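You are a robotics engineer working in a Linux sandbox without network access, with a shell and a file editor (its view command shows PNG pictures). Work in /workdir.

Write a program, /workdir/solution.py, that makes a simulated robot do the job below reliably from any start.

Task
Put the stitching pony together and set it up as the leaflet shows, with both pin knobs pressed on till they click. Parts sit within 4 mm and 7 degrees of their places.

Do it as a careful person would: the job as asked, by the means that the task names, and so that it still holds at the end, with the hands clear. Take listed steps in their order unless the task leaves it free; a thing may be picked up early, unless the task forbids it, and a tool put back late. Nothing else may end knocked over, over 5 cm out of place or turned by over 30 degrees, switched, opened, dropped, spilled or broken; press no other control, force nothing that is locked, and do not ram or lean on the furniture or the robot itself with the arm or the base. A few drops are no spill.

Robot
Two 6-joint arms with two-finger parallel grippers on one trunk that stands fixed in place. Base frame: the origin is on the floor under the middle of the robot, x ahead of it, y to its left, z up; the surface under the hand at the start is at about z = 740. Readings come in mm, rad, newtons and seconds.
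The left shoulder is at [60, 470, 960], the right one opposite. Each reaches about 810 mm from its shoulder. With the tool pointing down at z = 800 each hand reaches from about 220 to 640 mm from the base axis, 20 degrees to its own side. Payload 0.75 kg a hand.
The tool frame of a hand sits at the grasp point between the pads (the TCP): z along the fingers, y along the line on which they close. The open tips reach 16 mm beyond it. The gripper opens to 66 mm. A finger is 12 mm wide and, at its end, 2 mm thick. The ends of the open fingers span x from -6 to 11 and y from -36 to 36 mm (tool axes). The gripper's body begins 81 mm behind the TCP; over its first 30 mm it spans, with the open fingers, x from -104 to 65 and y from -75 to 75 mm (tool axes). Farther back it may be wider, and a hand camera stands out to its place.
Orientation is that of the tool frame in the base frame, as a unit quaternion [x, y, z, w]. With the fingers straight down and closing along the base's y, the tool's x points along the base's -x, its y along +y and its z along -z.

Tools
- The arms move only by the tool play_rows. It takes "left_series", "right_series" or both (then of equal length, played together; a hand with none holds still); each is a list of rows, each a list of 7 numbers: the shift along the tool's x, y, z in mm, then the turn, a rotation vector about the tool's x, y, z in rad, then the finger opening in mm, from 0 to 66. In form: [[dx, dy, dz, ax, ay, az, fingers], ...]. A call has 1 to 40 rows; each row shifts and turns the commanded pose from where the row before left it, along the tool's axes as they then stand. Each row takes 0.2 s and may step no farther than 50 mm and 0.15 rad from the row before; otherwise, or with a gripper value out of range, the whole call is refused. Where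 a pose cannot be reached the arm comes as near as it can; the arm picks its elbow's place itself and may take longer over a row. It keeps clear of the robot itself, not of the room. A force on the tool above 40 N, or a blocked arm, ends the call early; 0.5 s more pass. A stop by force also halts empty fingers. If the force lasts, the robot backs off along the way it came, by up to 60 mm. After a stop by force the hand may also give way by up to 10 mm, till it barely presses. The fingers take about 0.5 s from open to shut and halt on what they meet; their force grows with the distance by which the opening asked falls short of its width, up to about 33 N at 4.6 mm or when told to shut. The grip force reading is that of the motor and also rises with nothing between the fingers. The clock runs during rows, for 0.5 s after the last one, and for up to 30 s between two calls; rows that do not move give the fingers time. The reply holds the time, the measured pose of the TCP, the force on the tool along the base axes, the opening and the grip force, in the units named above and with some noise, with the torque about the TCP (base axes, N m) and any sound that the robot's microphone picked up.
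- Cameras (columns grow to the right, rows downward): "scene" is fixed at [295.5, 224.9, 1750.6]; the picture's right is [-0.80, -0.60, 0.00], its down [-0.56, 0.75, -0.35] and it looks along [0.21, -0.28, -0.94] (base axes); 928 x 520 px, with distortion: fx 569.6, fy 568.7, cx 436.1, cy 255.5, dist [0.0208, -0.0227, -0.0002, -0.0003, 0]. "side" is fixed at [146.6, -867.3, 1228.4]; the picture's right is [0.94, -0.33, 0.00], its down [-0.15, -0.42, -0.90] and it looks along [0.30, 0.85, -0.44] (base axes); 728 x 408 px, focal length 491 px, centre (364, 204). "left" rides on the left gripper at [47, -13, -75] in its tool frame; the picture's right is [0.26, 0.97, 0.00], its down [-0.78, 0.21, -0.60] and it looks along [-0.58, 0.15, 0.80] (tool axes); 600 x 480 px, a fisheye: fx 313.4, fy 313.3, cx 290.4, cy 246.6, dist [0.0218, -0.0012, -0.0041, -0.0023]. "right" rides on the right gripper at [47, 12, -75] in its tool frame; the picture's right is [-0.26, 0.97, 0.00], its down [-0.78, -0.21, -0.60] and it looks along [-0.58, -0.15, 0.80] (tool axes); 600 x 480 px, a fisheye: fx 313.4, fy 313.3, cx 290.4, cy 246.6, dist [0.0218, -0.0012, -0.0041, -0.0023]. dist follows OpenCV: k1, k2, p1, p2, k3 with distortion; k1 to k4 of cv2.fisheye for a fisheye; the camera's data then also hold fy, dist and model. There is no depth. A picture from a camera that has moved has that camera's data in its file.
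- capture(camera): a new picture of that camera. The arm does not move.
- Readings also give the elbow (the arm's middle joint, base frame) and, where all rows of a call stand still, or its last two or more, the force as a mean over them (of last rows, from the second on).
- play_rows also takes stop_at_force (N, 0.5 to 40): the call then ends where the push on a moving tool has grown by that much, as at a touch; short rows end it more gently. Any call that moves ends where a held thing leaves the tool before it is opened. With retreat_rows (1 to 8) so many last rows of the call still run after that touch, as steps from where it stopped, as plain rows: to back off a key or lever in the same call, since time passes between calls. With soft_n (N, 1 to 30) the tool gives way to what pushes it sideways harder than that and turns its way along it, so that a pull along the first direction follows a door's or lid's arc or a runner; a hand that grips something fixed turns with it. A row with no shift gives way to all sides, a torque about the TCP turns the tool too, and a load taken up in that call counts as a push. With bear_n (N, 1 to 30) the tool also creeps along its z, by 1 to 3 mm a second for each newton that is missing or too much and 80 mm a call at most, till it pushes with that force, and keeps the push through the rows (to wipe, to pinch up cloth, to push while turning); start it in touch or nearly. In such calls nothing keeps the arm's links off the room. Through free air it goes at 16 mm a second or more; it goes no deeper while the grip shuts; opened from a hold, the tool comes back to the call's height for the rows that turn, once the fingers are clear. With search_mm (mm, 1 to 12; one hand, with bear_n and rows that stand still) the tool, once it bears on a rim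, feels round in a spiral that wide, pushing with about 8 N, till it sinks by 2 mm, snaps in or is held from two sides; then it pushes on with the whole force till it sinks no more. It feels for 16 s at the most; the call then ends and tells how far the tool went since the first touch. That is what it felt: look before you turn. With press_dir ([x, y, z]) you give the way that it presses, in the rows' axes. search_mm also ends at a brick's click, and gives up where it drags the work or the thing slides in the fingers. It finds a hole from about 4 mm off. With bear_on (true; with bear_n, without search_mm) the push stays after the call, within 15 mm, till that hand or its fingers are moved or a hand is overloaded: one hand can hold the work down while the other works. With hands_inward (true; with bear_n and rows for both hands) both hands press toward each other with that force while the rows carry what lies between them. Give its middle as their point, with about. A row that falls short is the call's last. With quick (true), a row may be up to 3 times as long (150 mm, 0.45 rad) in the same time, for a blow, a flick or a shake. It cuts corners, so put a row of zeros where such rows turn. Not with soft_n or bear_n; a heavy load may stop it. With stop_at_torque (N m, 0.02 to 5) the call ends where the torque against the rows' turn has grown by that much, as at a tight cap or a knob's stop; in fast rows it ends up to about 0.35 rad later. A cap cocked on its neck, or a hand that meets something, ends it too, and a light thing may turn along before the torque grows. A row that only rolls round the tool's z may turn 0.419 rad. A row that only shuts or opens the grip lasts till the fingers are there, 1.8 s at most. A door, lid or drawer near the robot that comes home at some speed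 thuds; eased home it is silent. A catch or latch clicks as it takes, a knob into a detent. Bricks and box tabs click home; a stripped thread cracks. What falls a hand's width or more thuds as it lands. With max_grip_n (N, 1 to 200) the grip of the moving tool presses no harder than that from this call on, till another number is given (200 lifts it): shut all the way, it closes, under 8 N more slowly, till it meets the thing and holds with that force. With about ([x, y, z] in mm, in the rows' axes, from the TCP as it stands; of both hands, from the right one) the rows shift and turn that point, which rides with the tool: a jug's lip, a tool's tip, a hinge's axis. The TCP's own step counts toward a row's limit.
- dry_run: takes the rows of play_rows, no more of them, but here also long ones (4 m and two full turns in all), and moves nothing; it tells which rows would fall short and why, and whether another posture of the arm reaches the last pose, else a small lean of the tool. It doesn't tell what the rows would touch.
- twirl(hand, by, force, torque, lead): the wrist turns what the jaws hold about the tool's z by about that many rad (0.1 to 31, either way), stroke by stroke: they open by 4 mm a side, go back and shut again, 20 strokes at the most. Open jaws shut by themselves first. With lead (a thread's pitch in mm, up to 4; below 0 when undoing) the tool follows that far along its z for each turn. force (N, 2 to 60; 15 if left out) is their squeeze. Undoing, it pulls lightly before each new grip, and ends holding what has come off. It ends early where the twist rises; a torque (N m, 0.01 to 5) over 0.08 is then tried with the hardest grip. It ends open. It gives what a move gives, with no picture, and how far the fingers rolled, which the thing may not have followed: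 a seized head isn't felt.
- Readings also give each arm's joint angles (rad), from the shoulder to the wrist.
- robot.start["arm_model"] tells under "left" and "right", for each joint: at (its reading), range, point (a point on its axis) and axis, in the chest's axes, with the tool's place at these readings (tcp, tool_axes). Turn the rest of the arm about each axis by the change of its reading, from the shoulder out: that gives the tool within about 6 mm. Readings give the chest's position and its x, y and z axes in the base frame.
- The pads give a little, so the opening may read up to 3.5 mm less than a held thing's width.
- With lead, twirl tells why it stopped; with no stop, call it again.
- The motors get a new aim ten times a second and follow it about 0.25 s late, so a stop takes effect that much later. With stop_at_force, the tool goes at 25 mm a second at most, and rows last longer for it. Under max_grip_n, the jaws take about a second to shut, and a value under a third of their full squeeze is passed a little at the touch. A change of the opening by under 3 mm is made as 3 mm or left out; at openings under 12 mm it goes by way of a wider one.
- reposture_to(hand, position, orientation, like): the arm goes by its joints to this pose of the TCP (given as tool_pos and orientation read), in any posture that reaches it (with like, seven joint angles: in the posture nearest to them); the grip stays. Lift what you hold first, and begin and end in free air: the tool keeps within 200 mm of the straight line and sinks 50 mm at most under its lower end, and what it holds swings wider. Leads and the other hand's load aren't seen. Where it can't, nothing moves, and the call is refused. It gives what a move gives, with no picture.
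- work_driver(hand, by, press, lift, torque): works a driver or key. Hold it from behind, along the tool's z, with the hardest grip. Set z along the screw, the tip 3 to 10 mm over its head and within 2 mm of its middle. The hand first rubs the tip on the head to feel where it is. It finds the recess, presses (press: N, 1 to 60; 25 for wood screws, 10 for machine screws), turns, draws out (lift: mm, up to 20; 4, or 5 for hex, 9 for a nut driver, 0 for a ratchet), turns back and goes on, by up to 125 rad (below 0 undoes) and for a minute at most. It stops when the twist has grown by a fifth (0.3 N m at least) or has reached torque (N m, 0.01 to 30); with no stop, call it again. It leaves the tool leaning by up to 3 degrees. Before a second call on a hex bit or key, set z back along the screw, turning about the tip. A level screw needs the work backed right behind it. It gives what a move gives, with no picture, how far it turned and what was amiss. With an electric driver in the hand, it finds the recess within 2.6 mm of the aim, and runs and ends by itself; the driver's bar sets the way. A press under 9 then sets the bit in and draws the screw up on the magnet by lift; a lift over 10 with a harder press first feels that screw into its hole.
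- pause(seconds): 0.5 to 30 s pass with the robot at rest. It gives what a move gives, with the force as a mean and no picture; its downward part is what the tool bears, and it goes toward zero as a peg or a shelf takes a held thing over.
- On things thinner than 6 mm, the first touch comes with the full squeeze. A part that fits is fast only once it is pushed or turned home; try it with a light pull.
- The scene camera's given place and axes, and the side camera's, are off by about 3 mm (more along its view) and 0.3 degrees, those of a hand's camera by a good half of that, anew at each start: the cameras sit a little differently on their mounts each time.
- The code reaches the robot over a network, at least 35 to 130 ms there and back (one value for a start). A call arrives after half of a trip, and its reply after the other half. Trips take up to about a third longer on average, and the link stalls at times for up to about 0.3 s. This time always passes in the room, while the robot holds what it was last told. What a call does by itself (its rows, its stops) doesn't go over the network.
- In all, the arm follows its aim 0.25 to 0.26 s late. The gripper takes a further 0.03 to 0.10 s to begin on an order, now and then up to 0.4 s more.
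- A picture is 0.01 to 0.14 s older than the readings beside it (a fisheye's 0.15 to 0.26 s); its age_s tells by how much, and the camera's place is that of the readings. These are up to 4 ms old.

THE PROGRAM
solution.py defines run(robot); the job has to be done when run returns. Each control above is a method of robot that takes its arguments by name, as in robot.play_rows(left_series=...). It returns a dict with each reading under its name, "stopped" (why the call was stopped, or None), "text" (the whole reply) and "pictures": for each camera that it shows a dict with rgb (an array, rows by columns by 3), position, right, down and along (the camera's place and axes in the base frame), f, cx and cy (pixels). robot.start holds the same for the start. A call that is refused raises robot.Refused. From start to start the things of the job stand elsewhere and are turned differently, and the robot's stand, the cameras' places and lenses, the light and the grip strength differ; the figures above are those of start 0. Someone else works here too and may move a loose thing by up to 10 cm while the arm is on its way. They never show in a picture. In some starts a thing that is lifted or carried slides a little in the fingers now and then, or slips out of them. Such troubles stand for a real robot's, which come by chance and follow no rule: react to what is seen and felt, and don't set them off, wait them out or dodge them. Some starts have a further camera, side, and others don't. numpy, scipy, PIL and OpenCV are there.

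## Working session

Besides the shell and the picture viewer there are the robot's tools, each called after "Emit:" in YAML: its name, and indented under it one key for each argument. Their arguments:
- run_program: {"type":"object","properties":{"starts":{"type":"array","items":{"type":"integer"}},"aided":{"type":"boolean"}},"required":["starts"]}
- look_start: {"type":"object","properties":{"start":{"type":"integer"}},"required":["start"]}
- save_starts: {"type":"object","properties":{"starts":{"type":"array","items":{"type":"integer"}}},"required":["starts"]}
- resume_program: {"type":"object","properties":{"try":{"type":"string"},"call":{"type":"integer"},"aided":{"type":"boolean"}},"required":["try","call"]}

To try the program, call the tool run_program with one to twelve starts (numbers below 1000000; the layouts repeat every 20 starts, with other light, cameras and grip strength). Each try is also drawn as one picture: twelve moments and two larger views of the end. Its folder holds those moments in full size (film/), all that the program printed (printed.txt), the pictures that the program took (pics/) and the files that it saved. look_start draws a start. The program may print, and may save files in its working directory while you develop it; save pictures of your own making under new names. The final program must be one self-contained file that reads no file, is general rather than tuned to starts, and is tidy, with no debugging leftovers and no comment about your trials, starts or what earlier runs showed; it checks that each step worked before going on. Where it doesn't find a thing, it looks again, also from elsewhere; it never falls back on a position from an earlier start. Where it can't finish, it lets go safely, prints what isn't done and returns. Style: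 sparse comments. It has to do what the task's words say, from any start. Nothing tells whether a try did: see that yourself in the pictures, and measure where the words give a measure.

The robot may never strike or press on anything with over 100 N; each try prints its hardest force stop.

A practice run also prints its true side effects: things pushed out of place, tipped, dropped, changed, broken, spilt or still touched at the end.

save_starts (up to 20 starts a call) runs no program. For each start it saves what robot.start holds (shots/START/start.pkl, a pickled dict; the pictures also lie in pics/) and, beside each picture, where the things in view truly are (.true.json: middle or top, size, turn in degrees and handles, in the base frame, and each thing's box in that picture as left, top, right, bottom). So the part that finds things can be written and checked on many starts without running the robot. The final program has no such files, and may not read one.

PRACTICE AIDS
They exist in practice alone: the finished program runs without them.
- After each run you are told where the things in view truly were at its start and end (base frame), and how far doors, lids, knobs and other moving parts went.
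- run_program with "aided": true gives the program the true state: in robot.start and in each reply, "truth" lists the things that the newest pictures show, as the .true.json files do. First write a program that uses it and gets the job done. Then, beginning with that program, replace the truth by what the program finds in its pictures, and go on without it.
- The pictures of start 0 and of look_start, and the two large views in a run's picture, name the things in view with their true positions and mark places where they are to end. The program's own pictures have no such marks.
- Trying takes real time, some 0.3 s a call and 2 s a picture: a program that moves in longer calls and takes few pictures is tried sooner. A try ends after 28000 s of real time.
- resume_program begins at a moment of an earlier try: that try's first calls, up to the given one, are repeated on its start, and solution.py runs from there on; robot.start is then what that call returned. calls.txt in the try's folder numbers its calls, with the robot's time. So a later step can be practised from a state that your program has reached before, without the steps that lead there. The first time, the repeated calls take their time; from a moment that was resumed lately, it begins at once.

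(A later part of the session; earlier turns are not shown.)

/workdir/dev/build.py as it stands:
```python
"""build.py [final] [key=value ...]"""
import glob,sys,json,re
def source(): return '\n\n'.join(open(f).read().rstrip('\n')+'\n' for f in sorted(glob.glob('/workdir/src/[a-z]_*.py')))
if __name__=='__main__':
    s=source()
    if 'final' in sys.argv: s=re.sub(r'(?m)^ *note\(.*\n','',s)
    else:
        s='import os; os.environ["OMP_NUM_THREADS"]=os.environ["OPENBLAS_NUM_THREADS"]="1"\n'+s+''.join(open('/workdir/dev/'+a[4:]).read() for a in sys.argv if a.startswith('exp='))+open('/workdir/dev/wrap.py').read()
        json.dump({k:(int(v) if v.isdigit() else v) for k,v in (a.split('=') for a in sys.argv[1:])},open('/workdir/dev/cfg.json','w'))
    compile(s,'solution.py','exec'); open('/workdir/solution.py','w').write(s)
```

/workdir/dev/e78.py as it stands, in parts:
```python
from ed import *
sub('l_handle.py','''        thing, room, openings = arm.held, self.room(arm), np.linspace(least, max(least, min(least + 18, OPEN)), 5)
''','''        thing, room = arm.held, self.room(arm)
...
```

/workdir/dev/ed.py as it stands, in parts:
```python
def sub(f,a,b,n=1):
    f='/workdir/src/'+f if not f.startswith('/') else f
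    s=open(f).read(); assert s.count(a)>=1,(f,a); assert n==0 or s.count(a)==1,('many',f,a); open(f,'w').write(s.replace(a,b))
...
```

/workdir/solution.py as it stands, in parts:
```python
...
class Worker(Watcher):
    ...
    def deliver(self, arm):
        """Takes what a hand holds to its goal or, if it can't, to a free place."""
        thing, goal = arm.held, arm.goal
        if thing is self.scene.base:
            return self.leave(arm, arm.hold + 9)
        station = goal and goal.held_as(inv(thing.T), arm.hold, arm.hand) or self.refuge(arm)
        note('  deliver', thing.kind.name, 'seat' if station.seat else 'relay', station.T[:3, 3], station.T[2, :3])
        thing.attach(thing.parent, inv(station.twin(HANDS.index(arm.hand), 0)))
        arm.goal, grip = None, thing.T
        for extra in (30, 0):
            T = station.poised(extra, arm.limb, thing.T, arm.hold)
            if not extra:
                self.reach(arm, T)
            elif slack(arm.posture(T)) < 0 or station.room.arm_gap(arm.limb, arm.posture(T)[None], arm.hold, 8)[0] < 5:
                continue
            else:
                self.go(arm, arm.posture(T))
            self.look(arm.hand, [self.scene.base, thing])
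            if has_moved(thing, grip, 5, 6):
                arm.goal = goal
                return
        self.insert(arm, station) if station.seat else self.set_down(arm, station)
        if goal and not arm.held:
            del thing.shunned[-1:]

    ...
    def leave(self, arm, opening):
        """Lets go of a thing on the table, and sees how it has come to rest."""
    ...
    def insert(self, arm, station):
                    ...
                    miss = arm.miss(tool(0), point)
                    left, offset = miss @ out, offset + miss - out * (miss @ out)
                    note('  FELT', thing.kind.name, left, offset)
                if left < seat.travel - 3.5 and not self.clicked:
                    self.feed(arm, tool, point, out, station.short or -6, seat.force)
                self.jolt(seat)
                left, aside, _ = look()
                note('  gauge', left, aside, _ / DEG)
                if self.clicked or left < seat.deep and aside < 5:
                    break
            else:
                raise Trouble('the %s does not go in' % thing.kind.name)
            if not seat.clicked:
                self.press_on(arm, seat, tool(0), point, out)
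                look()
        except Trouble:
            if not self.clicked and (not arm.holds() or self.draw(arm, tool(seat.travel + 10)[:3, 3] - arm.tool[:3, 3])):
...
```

```bash
cd /workdir; for k in washer "draw bar"; do echo "== $k"; grep -h -E "SEATED $k" runs/0{29,30,31,32,34,36,42}_start*/log.txt | awk '{print}' | cut -c1-100; done | head -130
```

```text
== washer
748/228   SEATED washer True [-0.3 0.4 0.6] [0.1 1.0 -0.2 -0.0 -0.9 0.2]
520/150   SEATED washer True [-0.3 1.0 0.7] [-0.9 0.4 0.4 0.0 0.7 -0.5]
713/226   SEATED washer True [20.3 1.5 1.7] [-20.7 1.9 -0.5 -0.3 1.8 -0.9]
681/207   SEATED washer True [-1.1 1.2 0.7] [0.8 1.7 -0.9 -0.0 -0.7 0.5]
700/203   SEATED washer True [-0.6 0.9 0.5] [0.9 0.7 -0.6 0.3 -0.9 0.2]
698/198   SEATED washer True [-1.1 0.5 0.5] [0.8 1.2 -0.3 -0.3 -0.6 0.2]
818/252   SEATED washer True [-0.6 0.8 1.1] [-0.0 0.8 -0.1 0.0 -0.8 0.1]
677/208   SEATED washer True [-0.6 0.8 1.7] [0.3 1.2 0.2 0.1 -1.1 0.9]
1056/338   SEATED washer True [29.4 1.6 6.5] [-29.2 2.3 -0.1 -0.3 -6.2 2.0]
532/160   SEATED washer True [-0.7 0.9 1.1] [0.2 0.8 -0.4 0.2 -0.9 0.8]
525/157   SEATED washer True [13.5 0.4 3.7] [-13.3 -0.3 0.6 -0.7 -3.9 1.0]
658/199   SEATED washer True [-0.6 0.9 1.0] [0.4 0.9 -0.4 -0.3 -0.6 0.2]
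773/233   SEATED washer True [-0.7 0.7 0.3] [0.0 1.0 -0.6 -0.0 0.1 0.3]
800/241   SEATED washer True [0.1 0.4 2.1] [-0.3 -1.2 -0.3 -0.1 -2.1 -0.8]
773/239   SEATED washer True [-0.6 0.7 2.5] [0.4 -1.4 -0.2 -0.1 -2.4 -0.6]
563/165   SEATED washer True [0.1 0.4 0.7] [-0.6 -1.0 0.2 -0.1 -1.1 0.2]
625/194   SEATED washer True [15.8 0.2 2.8] [-17.2 1.0 0.2 1.6 2.1 1.1]
822/248   SEATED washer True [1.3 0.9 1.5] [-0.5 0.2 0.2 0.3 -1.4 0.7]
1802/602   SEATED washer True [-1.7 0.9 0.2] [0.8 0.5 -0.6 -0.1 -0.2 0.3]
494/140   SEATED washer True [-0.8 0.7 1.2] [0.6 0.8 -0.1 0.1 -1.0 0.6]
788/234   SEATED washer True [-0.6 0.8 1.2] [0.7 1.3 -0.5 0.1 -1.4 -0.6]
633/192   SEATED washer True [-0.9 0.7 0.4] [0.5 1.5 -0.7 0.2 -0.7 0.5]
760/222   SEATED washer True [-0.2 0.4 1.4] [0.1 1.1 0.3 0.1 -1.5 0.3]
549/157   SEATED washer True [-0.8 0.4 0.6] [0.4 0.8 -0.4 0.1 -0.6 0.4]
689/204   SEATED washer True [-0.7 0.6 1.5] [-0.0 0.7 0.0 -0.0 -1.1 0.9]
759/226   SEATED washer True [-1.2 1.4 2.2] [-0.2 1.7 -0.8 0.0 0.7 1.9]
621/189   SEATED washer True [-0.7 0.7 0.7] [0.6 1.1 -0.7 -0.2 -0.7 0.2]
631/192   SEATED washer True [14.6 0.7 2.3] [-15.2 0.9 0.5 0.1 -0.2 1.8]
691/200   SEATED washer True [-0.8 0.9 1.6] [0.5 0.6 -0.2 0.2 -1.1 0.5]
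730/211   SEATED washer True [2.2 0.9 1.2] [-2.4 0.0 -0.5 0.0 -0.5 1.7]
710/215   SEATED washer True [-1.3 0.9 1.3] [0.7 1.0 -0.6 -0.1 -1.0 0.9]
684/195   SEATED washer True [0.2 0.9 1.4] [0.4 -0.3 -0.4 -0.3 -1.2 -0.6]
604/183   SEATED washer True [-0.6 0.2 1.5] [0.3 0.6 0.2 0.4 -0.8 -0.9]
759/225   SEATED washer True [0.6 1.8 1.7] [-1.1 1.5 -0.6 0.4 -0.6 0.8]
684/203   SEATED washer True [-0.2 1.0 2.5] [0.5 -1.6 -0.2 -0.1 -2.4 -0.5]
591/178   SEATED washer True [15.6 1.0 0.8] [-16.1 -0.1 -0.3 0.2 -0.8 0.4]
692/203   SEATED washer True [-0.3 0.9 1.1] [-0.3 0.7 -0.6 -0.0 -0.7 1.2]
710/211   SEATED washer True [-2.0 1.5 1.6] [0.9 1.1 -0.7 -0.1 -0.1 -0.5]
713/204   SEATED washer True [-0.1 0.8 2.1] [0.1 -1.4 -0.1 -0.1 -1.9 -0.0]
645/188   SEATED washer True [-0.1 0.3 1.1] [-0.5 0.0 0.3 -0.0 -0.9 1.4]
729/213   SEATED washer True [-1.0 0.7 1.7] [0.5 0.7 -0.2 0.1 -1.6 0.7]
777/229   SEATED washer True [-1.1 0.7 1.0] [0.2 1.0 -0.3 -0.0 -0.8 0.5]
742/197   SEATED washer False [42.9 5.1 4.2] [-42.2 -1.3 3.2 0.8 -4.5 -0.1]
839/221   SEATED washer True [-1.6 1.2 1.4] [0.3 1.4 -0.3 0.1 -1.1 1.1]
671/198   SEATED washer True [0.2 1.1 1.6] [-1.3 0.4 0.6 0.0 -1.1 -1.5]
== draw bar
612/194   SEATED draw bar True [21.0 0.8 1.6] [20.9 -0.6 0.4 0.6 1.4 0.3]
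440/133   SEATED draw bar True [-0.3 0.3 1.1] [-0.3 0.4 0.1 1.0 0.2 0.5]
619/203   SEATED draw bar True [20.9 0.9 1.6] [20.8 -0.1 0.9 0.7 1.3 -0.5]
573/179   SEATED draw bar True [-0.5 1.0 0.3] [-0.5 0.9 0.4 0.2 0.2 -0.1]
579/175   SEATED draw bar True [-0.4 0.5 1.1] [-0.4 0.6 0.2 1.0 0.1 0.4]
580/170   SEATED draw bar True [-0.3 0.7 0.8] [-0.3 0.7 0.4 0.7 0.0 0.2]
647/218   SEATED draw bar True [72.4 2.8 5.0] [71.8 1.4 -2.5 1.1 4.9 0.6]
521/170   SEATED draw bar True [41.9 0.5 1.4] [41.8 0.6 0.1 0.4 1.3 0.2]
915/296   SEATED draw bar True [-0.2 1.0 0.5] [-0.2 0.8 0.7 0.5 0.1 0.2]
457/143   SEATED draw bar True [-0.3 0.6 1.3] [-0.3 0.7 0.1 1.2 0.2 0.5]
452/140   SEATED draw bar True [-0.6 0.5 0.8] [-0.6 0.6 0.1 0.8 0.1 0.0]
551/171   SEATED draw bar True [-0.5 0.6 1.0] [-0.5 0.8 -0.0 1.0 0.1 0.4]
623/193   SEATED draw bar True [-0.6 0.9 0.5] [-0.6 0.9 0.4 0.5 0.0 0.1]
684/213   SEATED draw bar True [-0.3 1.3 1.1] [-0.4 -0.8 1.1 -1.0 0.4 -0.4]
661/211   SEATED draw bar True [-0.5 1.3 1.0] [-0.5 -0.9 1.0 -1.0 0.3 -0.1]
491/148   SEATED draw bar True [-0.5 0.8 0.7] [-0.5 -0.2 0.8 -0.4 0.1 -0.5]
526/166   SEATED draw bar True [23.1 1.4 2.6] [22.8 -0.5 1.2 1.6 1.8 0.8]
698/225   SEATED draw bar True [45.3 0.8 1.7] [45.2 0.8 -0.0 0.6 1.5 0.5]
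1575/532   SEATED draw bar True [-0.1 0.5 1.5] [-0.2 0.4 0.3 0.5 0.1 1.4]
417/123   SEATED draw bar True [-0.1 0.9 1.0] [-0.1 0.8 0.6 1.0 0.1 -0.2]
673/206   SEATED draw bar True [-0.4 1.4 0.6] [-0.4 1.2 0.7 0.5 -0.0 -0.2]
561/175   SEATED draw bar True [-0.6 1.1 1.1] [-0.6 1.0 0.6 1.1 0.1 0.3]
606/184   SEATED draw bar True [21.2 0.7 1.8] [21.0 0.2 0.7 0.6 1.4 0.9]
467/140   SEATED draw bar True [-0.4 0.8 0.7] [-0.4 0.9 0.2 0.7 -0.0 0.1]
583/177   SEATED draw bar True [15.5 1.0 0.7] [15.5 0.9 0.5 0.7 -0.0 0.3]
604/180   SEATED draw bar True [-0.5 0.8 0.9] [-0.6 0.8 0.5 0.8 0.4 0.2]
511/161   SEATED draw bar True [-0.3 0.6 1.0] [-0.4 0.6 0.4 1.0 0.1 0.0]
482/158   SEATED draw bar True [70.8 1.3 2.7] [70.5 0.4 -1.2 0.5 2.6 -0.1]
537/166   SEATED draw bar True [46.6 1.4 1.6] [46.4 -1.4 -0.1 0.1 1.6 -0.2]
612/183   SEATED draw bar True [-0.4 0.5 1.1] [-0.4 0.5 0.4 1.1 0.1 0.2]
604/187   SEATED draw bar True [-0.5 0.9 0.5] [-0.5 0.9 0.4 0.4 -0.0 0.2]
570/167   SEATED draw bar True [-0.6 1.0 1.1] [-0.7 -0.5 0.9 -1.0 0.3 -0.2]
721/222   SEATED draw bar False [117.3 26.2 1.7] [117.2 11.3 23.7 0.9 0.8 -1.2]
865/269   SEATED draw bar True [68.5 1.6 2.1] [68.2 1.4 -0.9 0.4 2.0 0.3]
966/293   SEATED draw bar False [71.5 11.2 2.2] [71.2 6.0 9.5 0.3 2.2 0.0]
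1095/324   SEATED draw bar True [51.7 3.9 2.8] [51.4 0.4 3.9 0.2 2.8 0.4]
1219/354   SEATED draw bar True [46.8 8.6 6.4] [46.0 0.7 8.6 0.1 6.4 0.3]
528/166   SEATED draw bar True [-0.6 0.8 0.7] [-0.6 0.9 0.3 0.6 0.1 0.3]
652/197   SEATED draw bar True [-0.3 1.0 0.9] [-0.3 0.7 0.8 0.8 0.1 0.4]
571/175   SEATED draw bar True [-0.5 1.2 0.8] [-0.5 -0.7 1.0 -0.6 0.5 -0.2]
499/155   SEATED draw bar True [22.0 0.8 2.2] [21.8 0.4 0.8 0.8 1.6 1.3]
572/176   SEATED draw bar True [45.7 0.5 1.4] [45.6 -0.5 0.1 0.4 1.3 0.5]
603/183   SEATED draw bar True [-0.4 0.8 1.0] [-0.5 0.8 0.5 0.8 0.0 0.5]
602/176   SEATED draw bar True [-0.6 0.6 0.6] [-0.6 -0.5 0.4 -0.5 0.3 -0.1]
485/154   SEATED draw bar True [70.4 1.3 2.7] [70.1 -0.5 -1.2 0.6 2.7 -0.2]
616/190   SEATED draw bar True [44.8 1.0 1.4] [44.7 -1.0 0.2 0.2 1.4 0.2]
699/212   SEATED draw bar True [-0.4 0.6 0.5] [-0.5 0.4 0.5 0.4 0.1 0.3]
573/170   SEATED draw bar True [19.3 1.0 1.7] [19.1 -0.3 0.9 0.8 1.5 0.2]
600/181   SEATED draw bar True [-0.2 0.8 0.5] [-0.2 0.8 0.4 0.4 0.1 0.2]
```

```bash
cd /workdir/dev; cat ed.py; cat > e82.py <<'EOF'
from ed import *
sub('l_handle', "return self.leave(arm, arm.hold + 9)", "return self.leave(arm, arm.hold + 6)")
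sub('l_handle', "if self.clicked or left < seat.deep and aside < 5:", "if self.clicked or left < seat.deep and aside < (8 if left < 3 else 5):")
EOF
PYTHONPATH=. python3 e82.py; python3 build.py calls=2300; grep -n "hold + 6\|8 if left" ../solution.py
```

```text
def sub(f,a,b,n=1):
    f='/workdir/src/'+f if not f.startswith('/') else f
    s=open(f).read(); assert s.count(a)>=1,(f,a); assert n==0 or s.count(a)==1,('many',f,a); open(f,'w').write(s.replace(a,b))
def cut(f,a,b,new):
    f='/workdir/src/'+f
    s=open(f).read(); i=s.index(a); j=s.index(b,i+1) if b else len(s); open(f,'w').write(s[:i]+new+s[j:])Traceback (most recent call last):
  File "/workdir/dev/e82.py", line 2, in <module>
    sub('l_handle', "return self.leave(arm, arm.hold + 9)", "return self.leave(arm, arm.hold + 6)")
    ~~~^^^^^^^^^^^^^^^^^^^^^^^^^^^^^^^^^^^^^^^^^^^^^^^^^^^^^^^^^^^^^^^^^^^^^^^^^^^^^^^^^^^^^^^^^^^^
  File "/workdir/dev/ed.py", line 3, in sub
    s=open(f).read(); assert s.count(a)>=1,(f,a); assert n==0 or s.count(a)==1,('many',f,a); open(f,'w').write(s.replace(a,b))
      ~~~~^^^
FileNotFoundError: [Errno 2] No such file or directory: '/workdir/src/l_handle'
```

```bash
cd /workdir/dev; sed -i "s/'l_handle'/'l_handle.py'/" e82.py; PYTHONPATH=. python3 e82.py; python3 build.py calls=2300; grep -n "hold + 6\|8 if left" ../solution.py
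```

```text
2469:            return self.leave(arm, arm.hold + 6)
2603:                if self.clicked or left < seat.deep and aside < (8 if left < 3 else 5):
```

Emit:
run_program:
  starts: [100,101,102,103,104,105,107,108]

```text
start 100: the program ran to its end; ended at 2343 s after 1497 calls; force stops 0; side effects: none; picture: runs/043_start100/film.png
truly, at the start (base frame, mm): stitching pony base middle [535.0, -45.0, 761.0], turned -90.0 degrees; spacer block middle [531.0, 134.0, 777.0], turned -90.0 degrees; pony jaw middle [659.0, 63.0, 754.0], turned 113.0 degrees; leather jaw cover middle [644.0, -184.0, 751.0], turned -26.0 degrees; pony jaw middle [428.0, 203.0, 768.0], turned 91.0 degrees; leather jaw cover middle [663.0, -300.0, 751.0], turned -127.0 degrees; draw bar middle [362.0, -249.0, 747.0], turned -92.0 degrees; leather washer middle [600.0, -258.0, 757.0], turned -99.0 degrees; wedge middle [435.0, 63.0, 750.0], turned 66.0 degrees; reel pin middle [358.0, 89.0, 785.0], turned -97.0 degrees; thread reel middle [345.0, -429.0, 764.0], turned 180.0 degrees; reel pin middle [353.0, 44.0, 785.0], turned -97.0 degrees; thread reel middle [553.0, -346.0, 764.0], turned 63.0 degrees; needle case middle [411.0, -133.0, 771.0], turned 128.0 degrees; beeswax block middle [437.0, -196.0, 752.0], turned 84.0 degrees; pin knob middle [300.0, -152.0, 749.0], turned -7.0 degrees
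truly, at the end (base frame, mm): stitching pony base middle [535.0, -45.0, 761.0], turned -90.0 degrees; spacer block middle [535.0, -45.0, 811.0], turned -90.0 degrees; pony jaw middle [536.0, -62.0, 838.0], turned -90.0 degrees; leather jaw cover middle [536.0, -35.0, 913.0], turned 90.0 degrees; pony jaw middle [536.0, -26.0, 838.0], turned 90.0 degrees; leather jaw cover middle [458.0, -293.0, 751.0], turned 4.0 degrees; draw bar middle [362.0, -249.0, 747.0], turned -92.0 degrees; leather washer middle [600.0, -258.0, 757.0], turned -99.0 degrees; wedge middle [435.0, 63.0, 750.0], turned 66.0 degrees; reel pin middle [358.0, 89.0, 785.0], turned -97.0 degrees; thread reel middle [345.0, -429.0, 764.0], turned 180.0 degrees; reel pin middle [353.0, 44.0, 785.0], turned -97.0 degrees; thread reel middle [553.0, -346.0, 764.0], turned 63.0 degrees; needle case middle [411.0, -133.0, 771.0], turned 128.0 degrees; beeswax block middle [437.0, -196.0, 752.0], turned 84.0 degrees; pin knob middle [300.0, -152.0, 749.0], turned -7.0 degrees

start 101: the program ran to its end; ended at 1931 s after 1479 calls; force stops 0; side effects: none; picture: runs/043_start101/film.png
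truly, at the start (base frame, mm): stitching pony base middle [485.0, 5.0, 761.0], turned -90.0 degrees; spacer block middle [273.0, 44.0, 781.0], turned -3.0 degrees; pony jaw middle [257.0, 176.0, 754.0], turned 90.0 degrees; leather jaw cover middle [615.0, -276.0, 751.0], turned 101.0 degrees; pony jaw middle [663.0, 229.0, 749.0], turned -118.0 degrees; leather jaw cover middle [586.0, -133.0, 751.0], turned -119.0 degrees; draw bar middle [301.0, -147.0, 747.0], turned -75.0 degrees; leather washer middle [583.0, 32.0, 757.0], turned -40.0 degrees; wedge middle [392.0, 155.0, 768.0], turned 68.0 degrees; reel pin middle [330.0, 162.0, 785.0], turned -90.0 degrees; thread reel middle [576.0, -351.0, 764.0], turned -3.0 degrees; reel pin middle [330.0, 116.0, 785.0], turned -90.0 degrees; thread reel middle [536.0, -242.0, 764.0], turned 95.0 degrees; needle case middle [282.0, 298.0, 771.0], turned -78.0 degrees; beeswax block middle [392.0, 111.0, 752.0], turned 177.0 degrees; pin knob middle [517.0, -294.0, 749.0], turned 77.0 degrees
truly, at the end (base frame, mm): stitching pony base middle [486.0, 4.0, 761.0], turned -90.0 degrees; spacer block middle [486.0, 4.0, 811.0], turned 90.0 degrees; pony jaw middle [485.0, -14.0, 838.0], turned -90.0 degrees; leather jaw cover middle [485.0, -6.0, 913.0], turned 90.0 degrees; pony jaw middle [486.0, 22.0, 838.0], turned 90.0 degrees; leather jaw cover middle [486.0, 14.0, 913.0], turned -90.0 degrees; draw bar middle [486.0, 2.0, 817.0], turned -91.0 degrees; leather washer middle [486.0, 42.0, 817.0], turned -90.0 degrees; wedge middle [487.0, 57.0, 822.0], turned 90.0 degrees; thread reel middle [457.0, 133.0, 788.0], turned 48.0 degrees; thread reel middle [513.0, 132.0, 788.0], turned 46.0 degrees; needle case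 middle [513.0, -122.0, 780.0], turned 157.0 degrees; beeswax block middle [460.0, -122.0, 769.0], turned -90.0 degrees; pin knob middle [514.0, 132.0, 825.0], turned -63.0 degrees; pin knob middle [458.0, 132.0, 825.0], turned 59.0 degrees; green mailer left front ear middle [301.0, -539.0, 741.0], turned to -0.0 degrees (shut 90.0, open 0.0)
truly, parts that move: green mailer left front ear turns from 90 (shut) to 0 (open) degrees: -0 at the start, -0 to -0 on the way, -0 at the end

start 102: the program ran to its end; ended at 1918 s after 1438 calls; force stops 0; side effects: none; picture: runs/043_start102/film.png
truly, at the start (base frame, mm): stitching pony base middle [542.0, 8.0, 761.0], turned -89.0 degrees; spacer block middle [549.0, 402.0, 755.0], turned -166.0 degrees; pony jaw middle [361.0, 327.0, 754.0], turned 113.0 degrees; leather jaw cover middle [582.0, -357.0, 751.0], turned -42.0 degrees; pony jaw middle [690.0, 343.0, 754.0], turned -1.0 degrees; leather jaw cover middle [662.0, -197.0, 751.0], turned 93.0 degrees; draw bar middle [362.0, -133.0, 747.0], turned -94.0 degrees; leather washer middle [312.0, 55.0, 757.0], turned 134.0 degrees; wedge middle [350.0, -10.0, 768.0], turned -4.0 degrees; reel pin middle [380.0, 212.0, 785.0], turned -90.0 degrees; thread reel middle [442.0, -204.0, 764.0], turned 96.0 degrees; reel pin middle [380.0, 166.0, 785.0], turned -90.0 degrees; thread reel middle [568.0, -231.0, 764.0], turned -111.0 degrees; needle case middle [292.0, -132.0, 771.0], turned -150.0 degrees; beeswax block middle [311.0, -55.0, 752.0], turned -86.0 degrees; pin knob middle [443.0, 53.0, 749.0], turned 149.0 degrees
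truly, at the end (base frame, mm): stitching pony base middle [543.0, 8.0, 761.0], turned -89.0 degrees; spacer block middle [543.0, 8.0, 811.0], turned -89.0 degrees; pony jaw middle [543.0, 25.0, 838.0], turned 91.0 degrees; leather jaw cover middle [543.0, -3.0, 913.0], turned 91.0 degrees; pony jaw middle [543.0, -10.0, 838.0], turned -89.0 degrees; leather jaw cover middle [543.0, 17.0, 913.0], turned 91.0 degrees; draw bar middle [543.0, 6.0, 817.0], turned -90.0 degrees; leather washer middle [543.0, 45.0, 817.0], turned 91.0 degrees; wedge middle [543.0, 60.0, 822.0], turned -88.0 degrees; reel pin middle [513.0, 135.0, 787.0], turned 35.0 degrees; thread reel middle [513.0, 134.0, 788.0], turned 124.0 degrees; reel pin middle [569.0, 136.0, 787.0], turned 171.0 degrees; thread reel middle [568.0, 136.0, 788.0], turned -102.0 degrees; needle case middle [573.0, -118.0, 780.0], turned 101.0 degrees; beeswax block middle [519.0, -119.0, 769.0], turned -89.0 degrees; pin knob middle [513.0, 135.0, 825.0], turned 108.0 degrees
truly, parts that move: green mailer left front ear turns from 90 (shut) to 0 (open) degrees: -0 at the start, -0 to -0 on the way, -0 at the end

start 103: the program ran to its end; ended at 1750 s after 1336 calls; force stops 0; side effects: none; picture: runs/043_start103/film.png
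truly, at the start (base frame, mm): stitching pony base middle [494.0, -2.0, 761.0], turned -91.0 degrees; spacer block middle [335.0, -43.0, 781.0], turned 111.0 degrees; pony jaw middle [286.0, 252.0, 754.0], turned 57.0 degrees; leather jaw cover middle [341.0, -306.0, 751.0], turned -76.0 degrees; pony jaw middle [519.0, 336.0, 754.0], turned -4.0 degrees; leather jaw cover middle [648.0, -322.0, 751.0], turned 136.0 degrees; draw bar middle [308.0, -166.0, 747.0], turned -90.0 degrees; leather washer middle [401.0, 60.0, 757.0], turned 155.0 degrees; wedge middle [614.0, -73.0, 768.0], turned 65.0 degrees; reel pin middle [314.0, 169.0, 785.0], turned -87.0 degrees; thread reel middle [527.0, -284.0, 764.0], turned -12.0 degrees; reel pin middle [316.0, 123.0, 785.0], turned -87.0 degrees; thread reel middle [579.0, -219.0, 764.0], turned 62.0 degrees; needle case middle [408.0, -55.0, 771.0], turned 162.0 degrees; beeswax block middle [595.0, -152.0, 752.0], turned 1.0 degrees; pin knob middle [362.0, -252.0, 749.0], turned 179.0 degrees
truly, at the end (base frame, mm): stitching pony base middle [496.0, -6.0, 761.0], turned -91.0 degrees; spacer block middle [496.0, -6.0, 811.0], turned 89.0 degrees; pony jaw middle [496.0, 12.0, 838.0], turned 89.0 degrees; leather jaw cover middle [496.0, 3.0, 913.0], turned -91.0 degrees; pony jaw middle [495.0, -24.0, 838.0], turned -91.0 degrees; leather jaw cover middle [495.0, -16.0, 913.0], turned -91.0 degrees; draw bar middle [495.0, -8.0, 817.0], turned -91.0 degrees; leather washer middle [497.0, 32.0, 817.0], turned 89.0 degrees; wedge middle [497.0, 47.0, 822.0], turned 89.0 degrees; thread reel middle [470.0, 123.0, 788.0], turned 44.0 degrees; thread reel middle [525.0, 122.0, 788.0], turned 41.0 degrees; needle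 case middle [521.0, -133.0, 780.0], turned 156.0 degrees; beeswax block middle [469.0, -131.0, 769.0], turned 89.0 degrees; pin knob middle [469.0, 122.0, 825.0], turned 161.0 degrees; pin knob middle [525.0, 122.0, 825.0], turned -124.0 degrees; green mailer left front ear middle [301.0, -539.0, 741.0], turned to -0.0 degrees (shut 90.0, open 0.0)
truly, parts that move: green mailer left front ear turns from 90 (shut) to 0 (open) degrees: -0 at the start, -0 to -0 on the way, -0 at the end

start 104: the program ran to its end; ended at 1846 s after 1406 calls; force stops 0; side effects: none; picture: runs/043_start104/film.png
truly, at the start (base frame, mm): stitching pony base middle [514.0, 79.0, 761.0], turned -90.0 degrees; spacer block middle [555.0, 367.0, 781.0], turned -112.0 degrees; pony jaw middle [364.0, 334.0, 754.0], turned 58.0 degrees; leather jaw cover middle [520.0, -235.0, 751.0], turned 39.0 degrees; pony jaw middle [608.0, 311.0, 831.0], turned -90.0 degrees; leather jaw cover middle [604.0, -114.0, 751.0], turned -84.0 degrees; draw bar middle [370.0, -80.0, 747.0], turned -79.0 degrees; leather washer middle [505.0, -138.0, 757.0], turned -150.0 degrees; wedge middle [302.0, 132.0, 768.0], turned 146.0 degrees; reel pin middle [362.0, 206.0, 785.0], turned -88.0 degrees; thread reel middle [667.0, -188.0, 764.0], turned -91.0 degrees; reel pin middle [364.0, 160.0, 785.0], turned -88.0 degrees; thread reel middle [597.0, -214.0, 764.0], turned 128.0 degrees; needle case middle [426.0, 185.0, 771.0], turned -162.0 degrees; beeswax block middle [724.0, -178.0, 752.0], turned 130.0 degrees; pin knob middle [300.0, -31.0, 749.0], turned -28.0 degrees
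truly, at the end (base frame, mm): stitching pony base middle [516.0, 80.0, 761.0], turned -90.0 degrees; spacer block middle [516.0, 80.0, 811.0], turned -90.0 degrees; pony jaw middle [516.0, 98.0, 838.0], turned 90.0 degrees; leather jaw cover middle [517.0, 70.0, 913.0], turned -90.0 degrees; pony jaw middle [516.0, 62.0, 838.0], turned -90.0 degrees; leather jaw cover middle [516.0, 90.0, 913.0], turned -90.0 degrees; draw bar middle [516.0, 79.0, 817.0], turned -90.0 degrees; leather washer middle [517.0, 118.0, 817.0], turned 90.0 degrees; wedge middle [516.0, 133.0, 822.0], turned -90.0 degrees; thread reel middle [489.0, 208.0, 788.0], turned -151.0 degrees; thread reel middle [543.0, 208.0, 788.0], turned 178.0 degrees; needle case middle [543.0, -46.0, 780.0], turned -163.0 degrees; beeswax block middle [491.0, -46.0, 769.0], turned 90.0 degrees; pin knob middle [488.0, 208.0, 825.0], turned -120.0 degrees; pin knob middle [544.0, 208.0, 825.0], turned 124.0 degrees; green mailer left front ear middle [351.0, -489.0, 741.0], turned to -0.0 degrees (shut 90.0, open 0.0)
truly, parts that move: green mailer left front ear turns from 90 (shut) to 0 (open) degrees: -0 at the start, -0 to -0 on the way, -0 at the end; green mailer front wall turns from 90 (shut) to 0 (open) degrees: 0 at the start, 0 to 0 on the way, 0 at the end

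start 105: the program ran to its end; ended at 1635 s after 1233 calls; force stops 0; side effects: none; picture: runs/043_start105/film.png
truly, at the start (base frame, mm): stitching pony base middle [485.0, 5.0, 761.0], turned -90.0 degrees; spacer block middle [599.0, 155.0, 781.0], turned 169.0 degrees; pony jaw middle [624.0, 310.0, 754.0], turned -128.0 degrees; leather jaw cover middle [649.0, -361.0, 751.0], turned 24.0 degrees; pony jaw middle [417.0, 322.0, 749.0], turned -2.0 degrees; leather jaw cover middle [370.0, -228.0, 751.0], turned 70.0 degrees; draw bar middle [282.0, -111.0, 747.0], turned 96.0 degrees; leather washer middle [389.0, -45.0, 757.0], turned 166.0 degrees; wedge middle [270.0, 241.0, 768.0], turned -23.0 degrees; reel pin middle [320.0, 164.0, 785.0], turned -82.0 degrees; thread reel middle [486.0, -263.0, 764.0], turned 33.0 degrees; reel pin middle [326.0, 119.0, 785.0], turned -82.0 degrees; thread reel middle [622.0, -83.0, 764.0], turned -170.0 degrees; needle case middle [499.0, 197.0, 771.0], turned 90.0 degrees; beeswax block middle [549.0, -271.0, 752.0], turned -171.0 degrees; pin knob middle [601.0, 44.0, 749.0], turned 40.0 degrees
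truly, at the end (base frame, mm): stitching pony base middle [486.0, 6.0, 761.0], turned -90.0 degrees; spacer block middle [486.0, 6.0, 811.0], turned 90.0 degrees; pony jaw middle [486.0, -12.0, 838.0], turned -90.0 degrees; leather jaw cover middle [486.0, -5.0, 913.0], turned 90.0 degrees; pony jaw middle [486.0, 23.0, 838.0], turned 90.0 degrees; leather jaw cover middle [486.0, 15.0, 913.0], turned 90.0 degrees; draw bar middle [486.0, 4.0, 817.0], turned -92.0 degrees; leather washer middle [487.0, 44.0, 817.0], turned 90.0 degrees; wedge middle [487.0, 59.0, 822.0], turned 91.0 degrees; thread reel middle [458.0, 134.0, 788.0], turned 93.0 degrees; thread reel middle [513.0, 134.0, 788.0], turned 68.0 degrees; needle case middle [513.0, -120.0, 780.0], turned -158.0 degrees; beeswax block middle [460.0, -120.0, 769.0], turned 90.0 degrees; pin knob middle [458.0, 133.0, 825.0], turned 45.0 degrees; pin knob middle [514.0, 134.0, 825.0], turned -28.0 degrees; green mailer left front ear middle [301.0, -539.0, 741.0], turned to -0.0 degrees (shut 90.0, open 0.0)
truly, parts that move: green mailer left front ear turns from 90 (shut) to 0 (open) degrees: -0 at the start, -0 to -0 on the way, -0 at the end

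start 107: the program ran to its end; ended at 1852 s after 1388 calls; force stops 0; side effects: none; picture: runs/043_start107/film.png
truly, at the start (base frame, mm): stitching pony base middle [485.0, -95.0, 761.0], turned -90.0 degrees; spacer block middle [631.0, 185.0, 781.0], turned -38.0 degrees; pony jaw middle [624.0, -44.0, 771.0], turned 176.0 degrees; leather jaw cover middle [347.0, -297.0, 751.0], turned 48.0 degrees; pony jaw middle [517.0, 223.0, 754.0], turned 124.0 degrees; leather jaw cover middle [317.0, -419.0, 751.0], turned -40.0 degrees; draw bar middle [267.0, -258.0, 747.0], turned 99.0 degrees; leather washer middle [365.0, 54.0, 757.0], turned 117.0 degrees; wedge middle [357.0, -97.0, 768.0], turned -85.0 degrees; reel pin middle [294.0, 66.0, 785.0], turned -92.0 degrees; thread reel middle [612.0, -443.0, 764.0], turned -175.0 degrees; reel pin middle [292.0, 20.0, 785.0], turned -92.0 degrees; thread reel middle [477.0, -385.0, 764.0], turned 174.0 degrees; needle case middle [294.0, 164.0, 771.0], turned -128.0 degrees; beeswax block middle [354.0, -167.0, 752.0], turned 102.0 degrees; pin knob middle [608.0, -88.0, 749.0], turned -133.0 degrees
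truly, at the end (base frame, mm): stitching pony base middle [485.0, -95.0, 761.0], turned -90.0 degrees; spacer block middle [485.0, -95.0, 811.0], turned -90.0 degrees; pony jaw middle [485.0, -113.0, 838.0], turned -90.0 degrees; leather jaw cover middle [485.0, -105.0, 913.0], turned -90.0 degrees; pony jaw middle [485.0, -77.0, 838.0], turned 90.0 degrees; leather jaw cover middle [485.0, -85.0, 913.0], turned -90.0 degrees; draw bar middle [485.0, -97.0, 817.0], turned -91.0 degrees; leather washer middle [486.0, -57.0, 817.0], turned -90.0 degrees; wedge middle [486.0, -42.0, 822.0], turned -90.0 degrees; thread reel middle [457.0, 34.0, 788.0], turned -87.0 degrees; thread reel middle [513.0, 33.0, 788.0], turned -30.0 degrees; needle case middle [512.0, -221.0, 780.0], turned -79.0 degrees; beeswax block middle [459.0, -221.0, 769.0], turned -90.0 degrees; pin knob middle [457.0, 33.0, 825.0], turned -29.0 degrees; pin knob middle [513.0, 33.0, 825.0], turned -116.0 degrees; green mailer left front ear middle [301.0, -639.0, 741.0], turned to -0.0 degrees (shut 90.0, open 0.0)
truly, parts that move: green mailer left front ear turns from 90 (shut) to 0 (open) degrees: -0 at the start, -0 to -0 on the way, -0 at the end

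start 108: the program ran to its end; ended at 1779 s after 1347 calls; force stops 0; side effects: none; picture: runs/043_start108/film.png
truly, at the start (base frame, mm): stitching pony base middle [485.0, 5.0, 761.0], turned -90.0 degrees; spacer block middle [317.0, 230.0, 781.0], turned -42.0 degrees; pony jaw middle [609.0, 139.0, 758.0], turned 92.0 degrees; leather jaw cover middle [392.0, 14.0, 751.0], turned -1.0 degrees; pony jaw middle [510.0, 330.0, 758.0], turned -90.0 degrees; leather jaw cover middle [681.0, -269.0, 751.0], turned -110.0 degrees; draw bar middle [297.0, -153.0, 747.0], turned -112.0 degrees; leather washer middle [387.0, -60.0, 757.0], turned 21.0 degrees; wedge middle [634.0, -93.0, 768.0], turned -40.0 degrees; reel pin middle [303.0, 133.0, 785.0], turned -87.0 degrees; thread reel middle [526.0, -251.0, 764.0], turned -174.0 degrees; reel pin middle [306.0, 87.0, 785.0], turned -87.0 degrees; thread reel middle [403.0, -283.0, 764.0], turned -154.0 degrees; needle case middle [584.0, -8.0, 771.0], turned 163.0 degrees; beeswax block middle [529.0, -327.0, 752.0], turned -172.0 degrees; pin knob middle [607.0, -165.0, 749.0], turned 135.0 degrees
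truly, at the end (base frame, mm): stitching pony base middle [485.0, 5.0, 761.0], turned -90.0 degrees; spacer block middle [485.0, 6.0, 811.0], turned 90.0 degrees; pony jaw middle [485.0, -13.0, 838.0], turned -90.0 degrees; leather jaw cover middle [485.0, 15.0, 913.0], turned -90.0 degrees; pony jaw middle [485.0, 23.0, 838.0], turned 90.0 degrees; leather jaw cover middle [485.0, -5.0, 913.0], turned -90.0 degrees; draw bar middle [485.0, 4.0, 817.0], turned -90.0 degrees; leather washer middle [485.0, 44.0, 817.0], turned 90.0 degrees; wedge middle [485.0, 59.0, 822.0], turned -90.0 degrees; thread reel middle [457.0, 132.0, 788.0], turned 123.0 degrees; thread reel middle [514.0, 133.0, 788.0], turned 117.0 degrees; needle case middle [512.0, -120.0, 780.0], turned 38.0 degrees; beeswax block middle [459.0, -121.0, 769.0], turned 90.0 degrees; pin knob middle [513.0, 133.0, 825.0], turned -178.0 degrees; pin knob middle [457.0, 133.0, 825.0], turned -44.0 degrees; green mailer left front ear middle [301.0, -539.0, 741.0], turned to -0.0 degrees (shut 90.0, open 0.0)
truly, parts that move: green mailer left front ear turns from 90 (shut) to 0 (open) degrees: -0 at the start, -0 to -0 on the way, -0 at the end
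```

```bash
cd /workdir; for s in 100 101 102 103 104 105 107 108; do echo -n "$s: "; tail -3 runs/043_start$s/printed.txt | tr '\n' ' ' | cut -c1-250; echo; done; grep -n -E "TROUBLE|SEATED|MEND|MISSING|FOUND|PLAN|STAGE|NUDGE |SHUFFLE|FRAIL|VET|BASE|deliver" runs/043_start100/log.txt | cut -c1-190 | head -120
```

```text
100: 
101: 
102: 
103: 
104: 
105: 
107: 
108: 
34:36/16   BASE [0.0 1.0 0.7 1.1 1.1 0.6 3.0 0.5 0.3 0.2 0.1 0.0 0.8 0.8 0.0 0.8]
35:36/16   VET jaw [662.9 63.4 753.9] inf inf
36:36/16   FRAIL jaw False inf
37:36/16   FRAIL jaw True 4.78
38:36/16   SHUFFLE jaw False
60:54/22   deliver jaw relay [516.0 334.1 748.0] [1.0 0.0 0.0]
75:69/27 PLAN spacer (left) 6.13 grasp [18.5 0.0 72.5] [-1.0 0.0 -0.1] 43.80 0
98:88/33   deliver spacer seat [539.2 -44.6 769.8] [-0.0 0.0 1.0]
160:138/47   SEATED spacer True [-0.1 0.4 0.7] [0.8 0.1 -0.1 0.1 -0.5 -0.4]
162:140/49 PLAN jaw (left) 5.09 grasp [-5.2 0.0 128.8] [0.9 0.0 -0.4] 43.80 0
186:160/55   deliver jaw seat [539.2 -20.6 753.8] [-0.0 -0.0 1.0]
275:236/73   SEATED jaw True [0.2 0.2 0.5] [0.4 0.8 0.2 0.4 -0.3 -0.2]
277:238/75 PLAN jaw (left) 8.34 grasp [19.3 0.0 125.6] [-1.0 0.0 -0.1] 43.80 0
301:258/81   deliver jaw seat [539.2 -68.6 753.7] [0.0 -0.0 1.0]
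345:297/91   SEATED jaw True [0.8 1.4 3.5] [-2.5 0.5 0.9 0.2 0.8 -3.5]
347:299/93 PLAN cover (right) 6.73 grasp [0.9 0.0 28.3] [-0.6 0.0 -0.8] 50.50 0
369:318/99   deliver cover seat [538.9 -34.8 902.2] [0.0 0.0 1.0]
418:350/109   SEATED cover True [1.1 1.3 0.7] [-1.4 -0.2 0.4 0.1 0.7 0.6]
420:352/111 PLAN cover (right right) 13.30 grasp [-6.4 0.0 1.4] [0.7 0.0 0.7] 50.50 0
446:374/117   deliver cover relay [456.9 -304.3 749.0] [-1.0 0.0 0.0]
461:390/122 PLAN cover (right) 5.11 grasp [-14.8 0.0 23.0] [1.0 0.0 -0.3] 50.50 0
482:407/128   deliver cover seat [540.0 -55.0 902.6] [-0.0 0.0 1.0]
641:515/156 TROUBLE the cover does not go in
643:516/156   deliver cover relay [460.7 -262.1 749.0] [-1.0 0.0 0.0]
659:532/161 PLAN cover (right) 5.11 grasp [-16.4 0.0 17.2] [1.0 0.0 -0.3] 50.50 0
684:553/167   deliver cover seat [538.8 -54.8 902.1] [-0.0 0.0 1.0]
835:654/195 TROUBLE the cover does not go in
837:655/195   deliver cover relay [426.2 -70.1 749.0] [-1.0 0.0 0.0]
853:672/200 PLAN cover (right) 6.86 grasp [-14.6 0.0 23.4] [0.7 0.0 -0.7] 50.50 0
878:693/206   deliver cover seat [538.8 -54.8 901.6] [0.0 0.0 1.0]
1037:801/234 TROUBLE the cover does not go in
1039:802/234   deliver cover relay [467.5 -277.4 749.0] [-1.0 0.0 0.0]
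1055:818/239 PLAN cover (right) 6.85 grasp [-10.4 0.0 27.6] [0.7 0.0 -0.7] 50.50 0
1080:839/245   deliver cover seat [539.2 -56.1 900.6] [0.0 -0.0 1.0]
1229:936/273 TROUBLE the cover does not go in
1231:937/273   deliver cover relay [501.8 -271.4 749.0] [-1.0 0.0 0.0]
1245:952/278 PLAN cover (right) 7.12 grasp [-16.4 0.0 16.8] [1.0 0.0 0.3] 50.50 0
1268:971/284   deliver cover seat [539.9 -55.3 900.5] [-0.0 -0.0 1.0]
1415:1067/312 TROUBLE the cover does not go in
1417:1068/312   deliver cover relay [455.8 -279.6 749.0] [-1.0 0.0 0.0]
1432:1083/317 PLAN cover (right) 7.45 grasp [-15.5 0.0 12.5] [1.0 0.0 0.1] 50.50 0
1456:1103/323   deliver cover seat [540.0 -54.6 901.2] [0.0 0.0 1.0]
1605:1202/351 TROUBLE the cover does not go in
1607:1203/351   deliver cover relay [465.0 -275.3 749.0] [-1.0 0.0 0.0]
1622:1218/356 PLAN cover (right) 10.71 grasp [-14.6 0.0 23.4] [0.7 0.0 -0.7] 50.50 0
1646:1238/362   deliver cover seat [538.7 -55.4 901.4] [0.0 -0.0 1.0]
1803:1344/390 TROUBLE the cover does not go in
1805:1345/390   deliver cover relay [440.6 -97.4 740.0] [0.0 0.0 1.0]
1816:1360/394 PLAN cover (right) 10.58 grasp [-3.4 0.0 28.9] [0.5 0.0 -0.9] 50.50 0
1842:1382/400   deliver cover seat [539.4 -56.1 900.6] [0.0 0.0 1.0]
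1990:1478/428 TROUBLE the cover does not go in
1992:1479/428   deliver cover relay [462.8 -292.9 740.0] [0.0 0.0 1.0]
```

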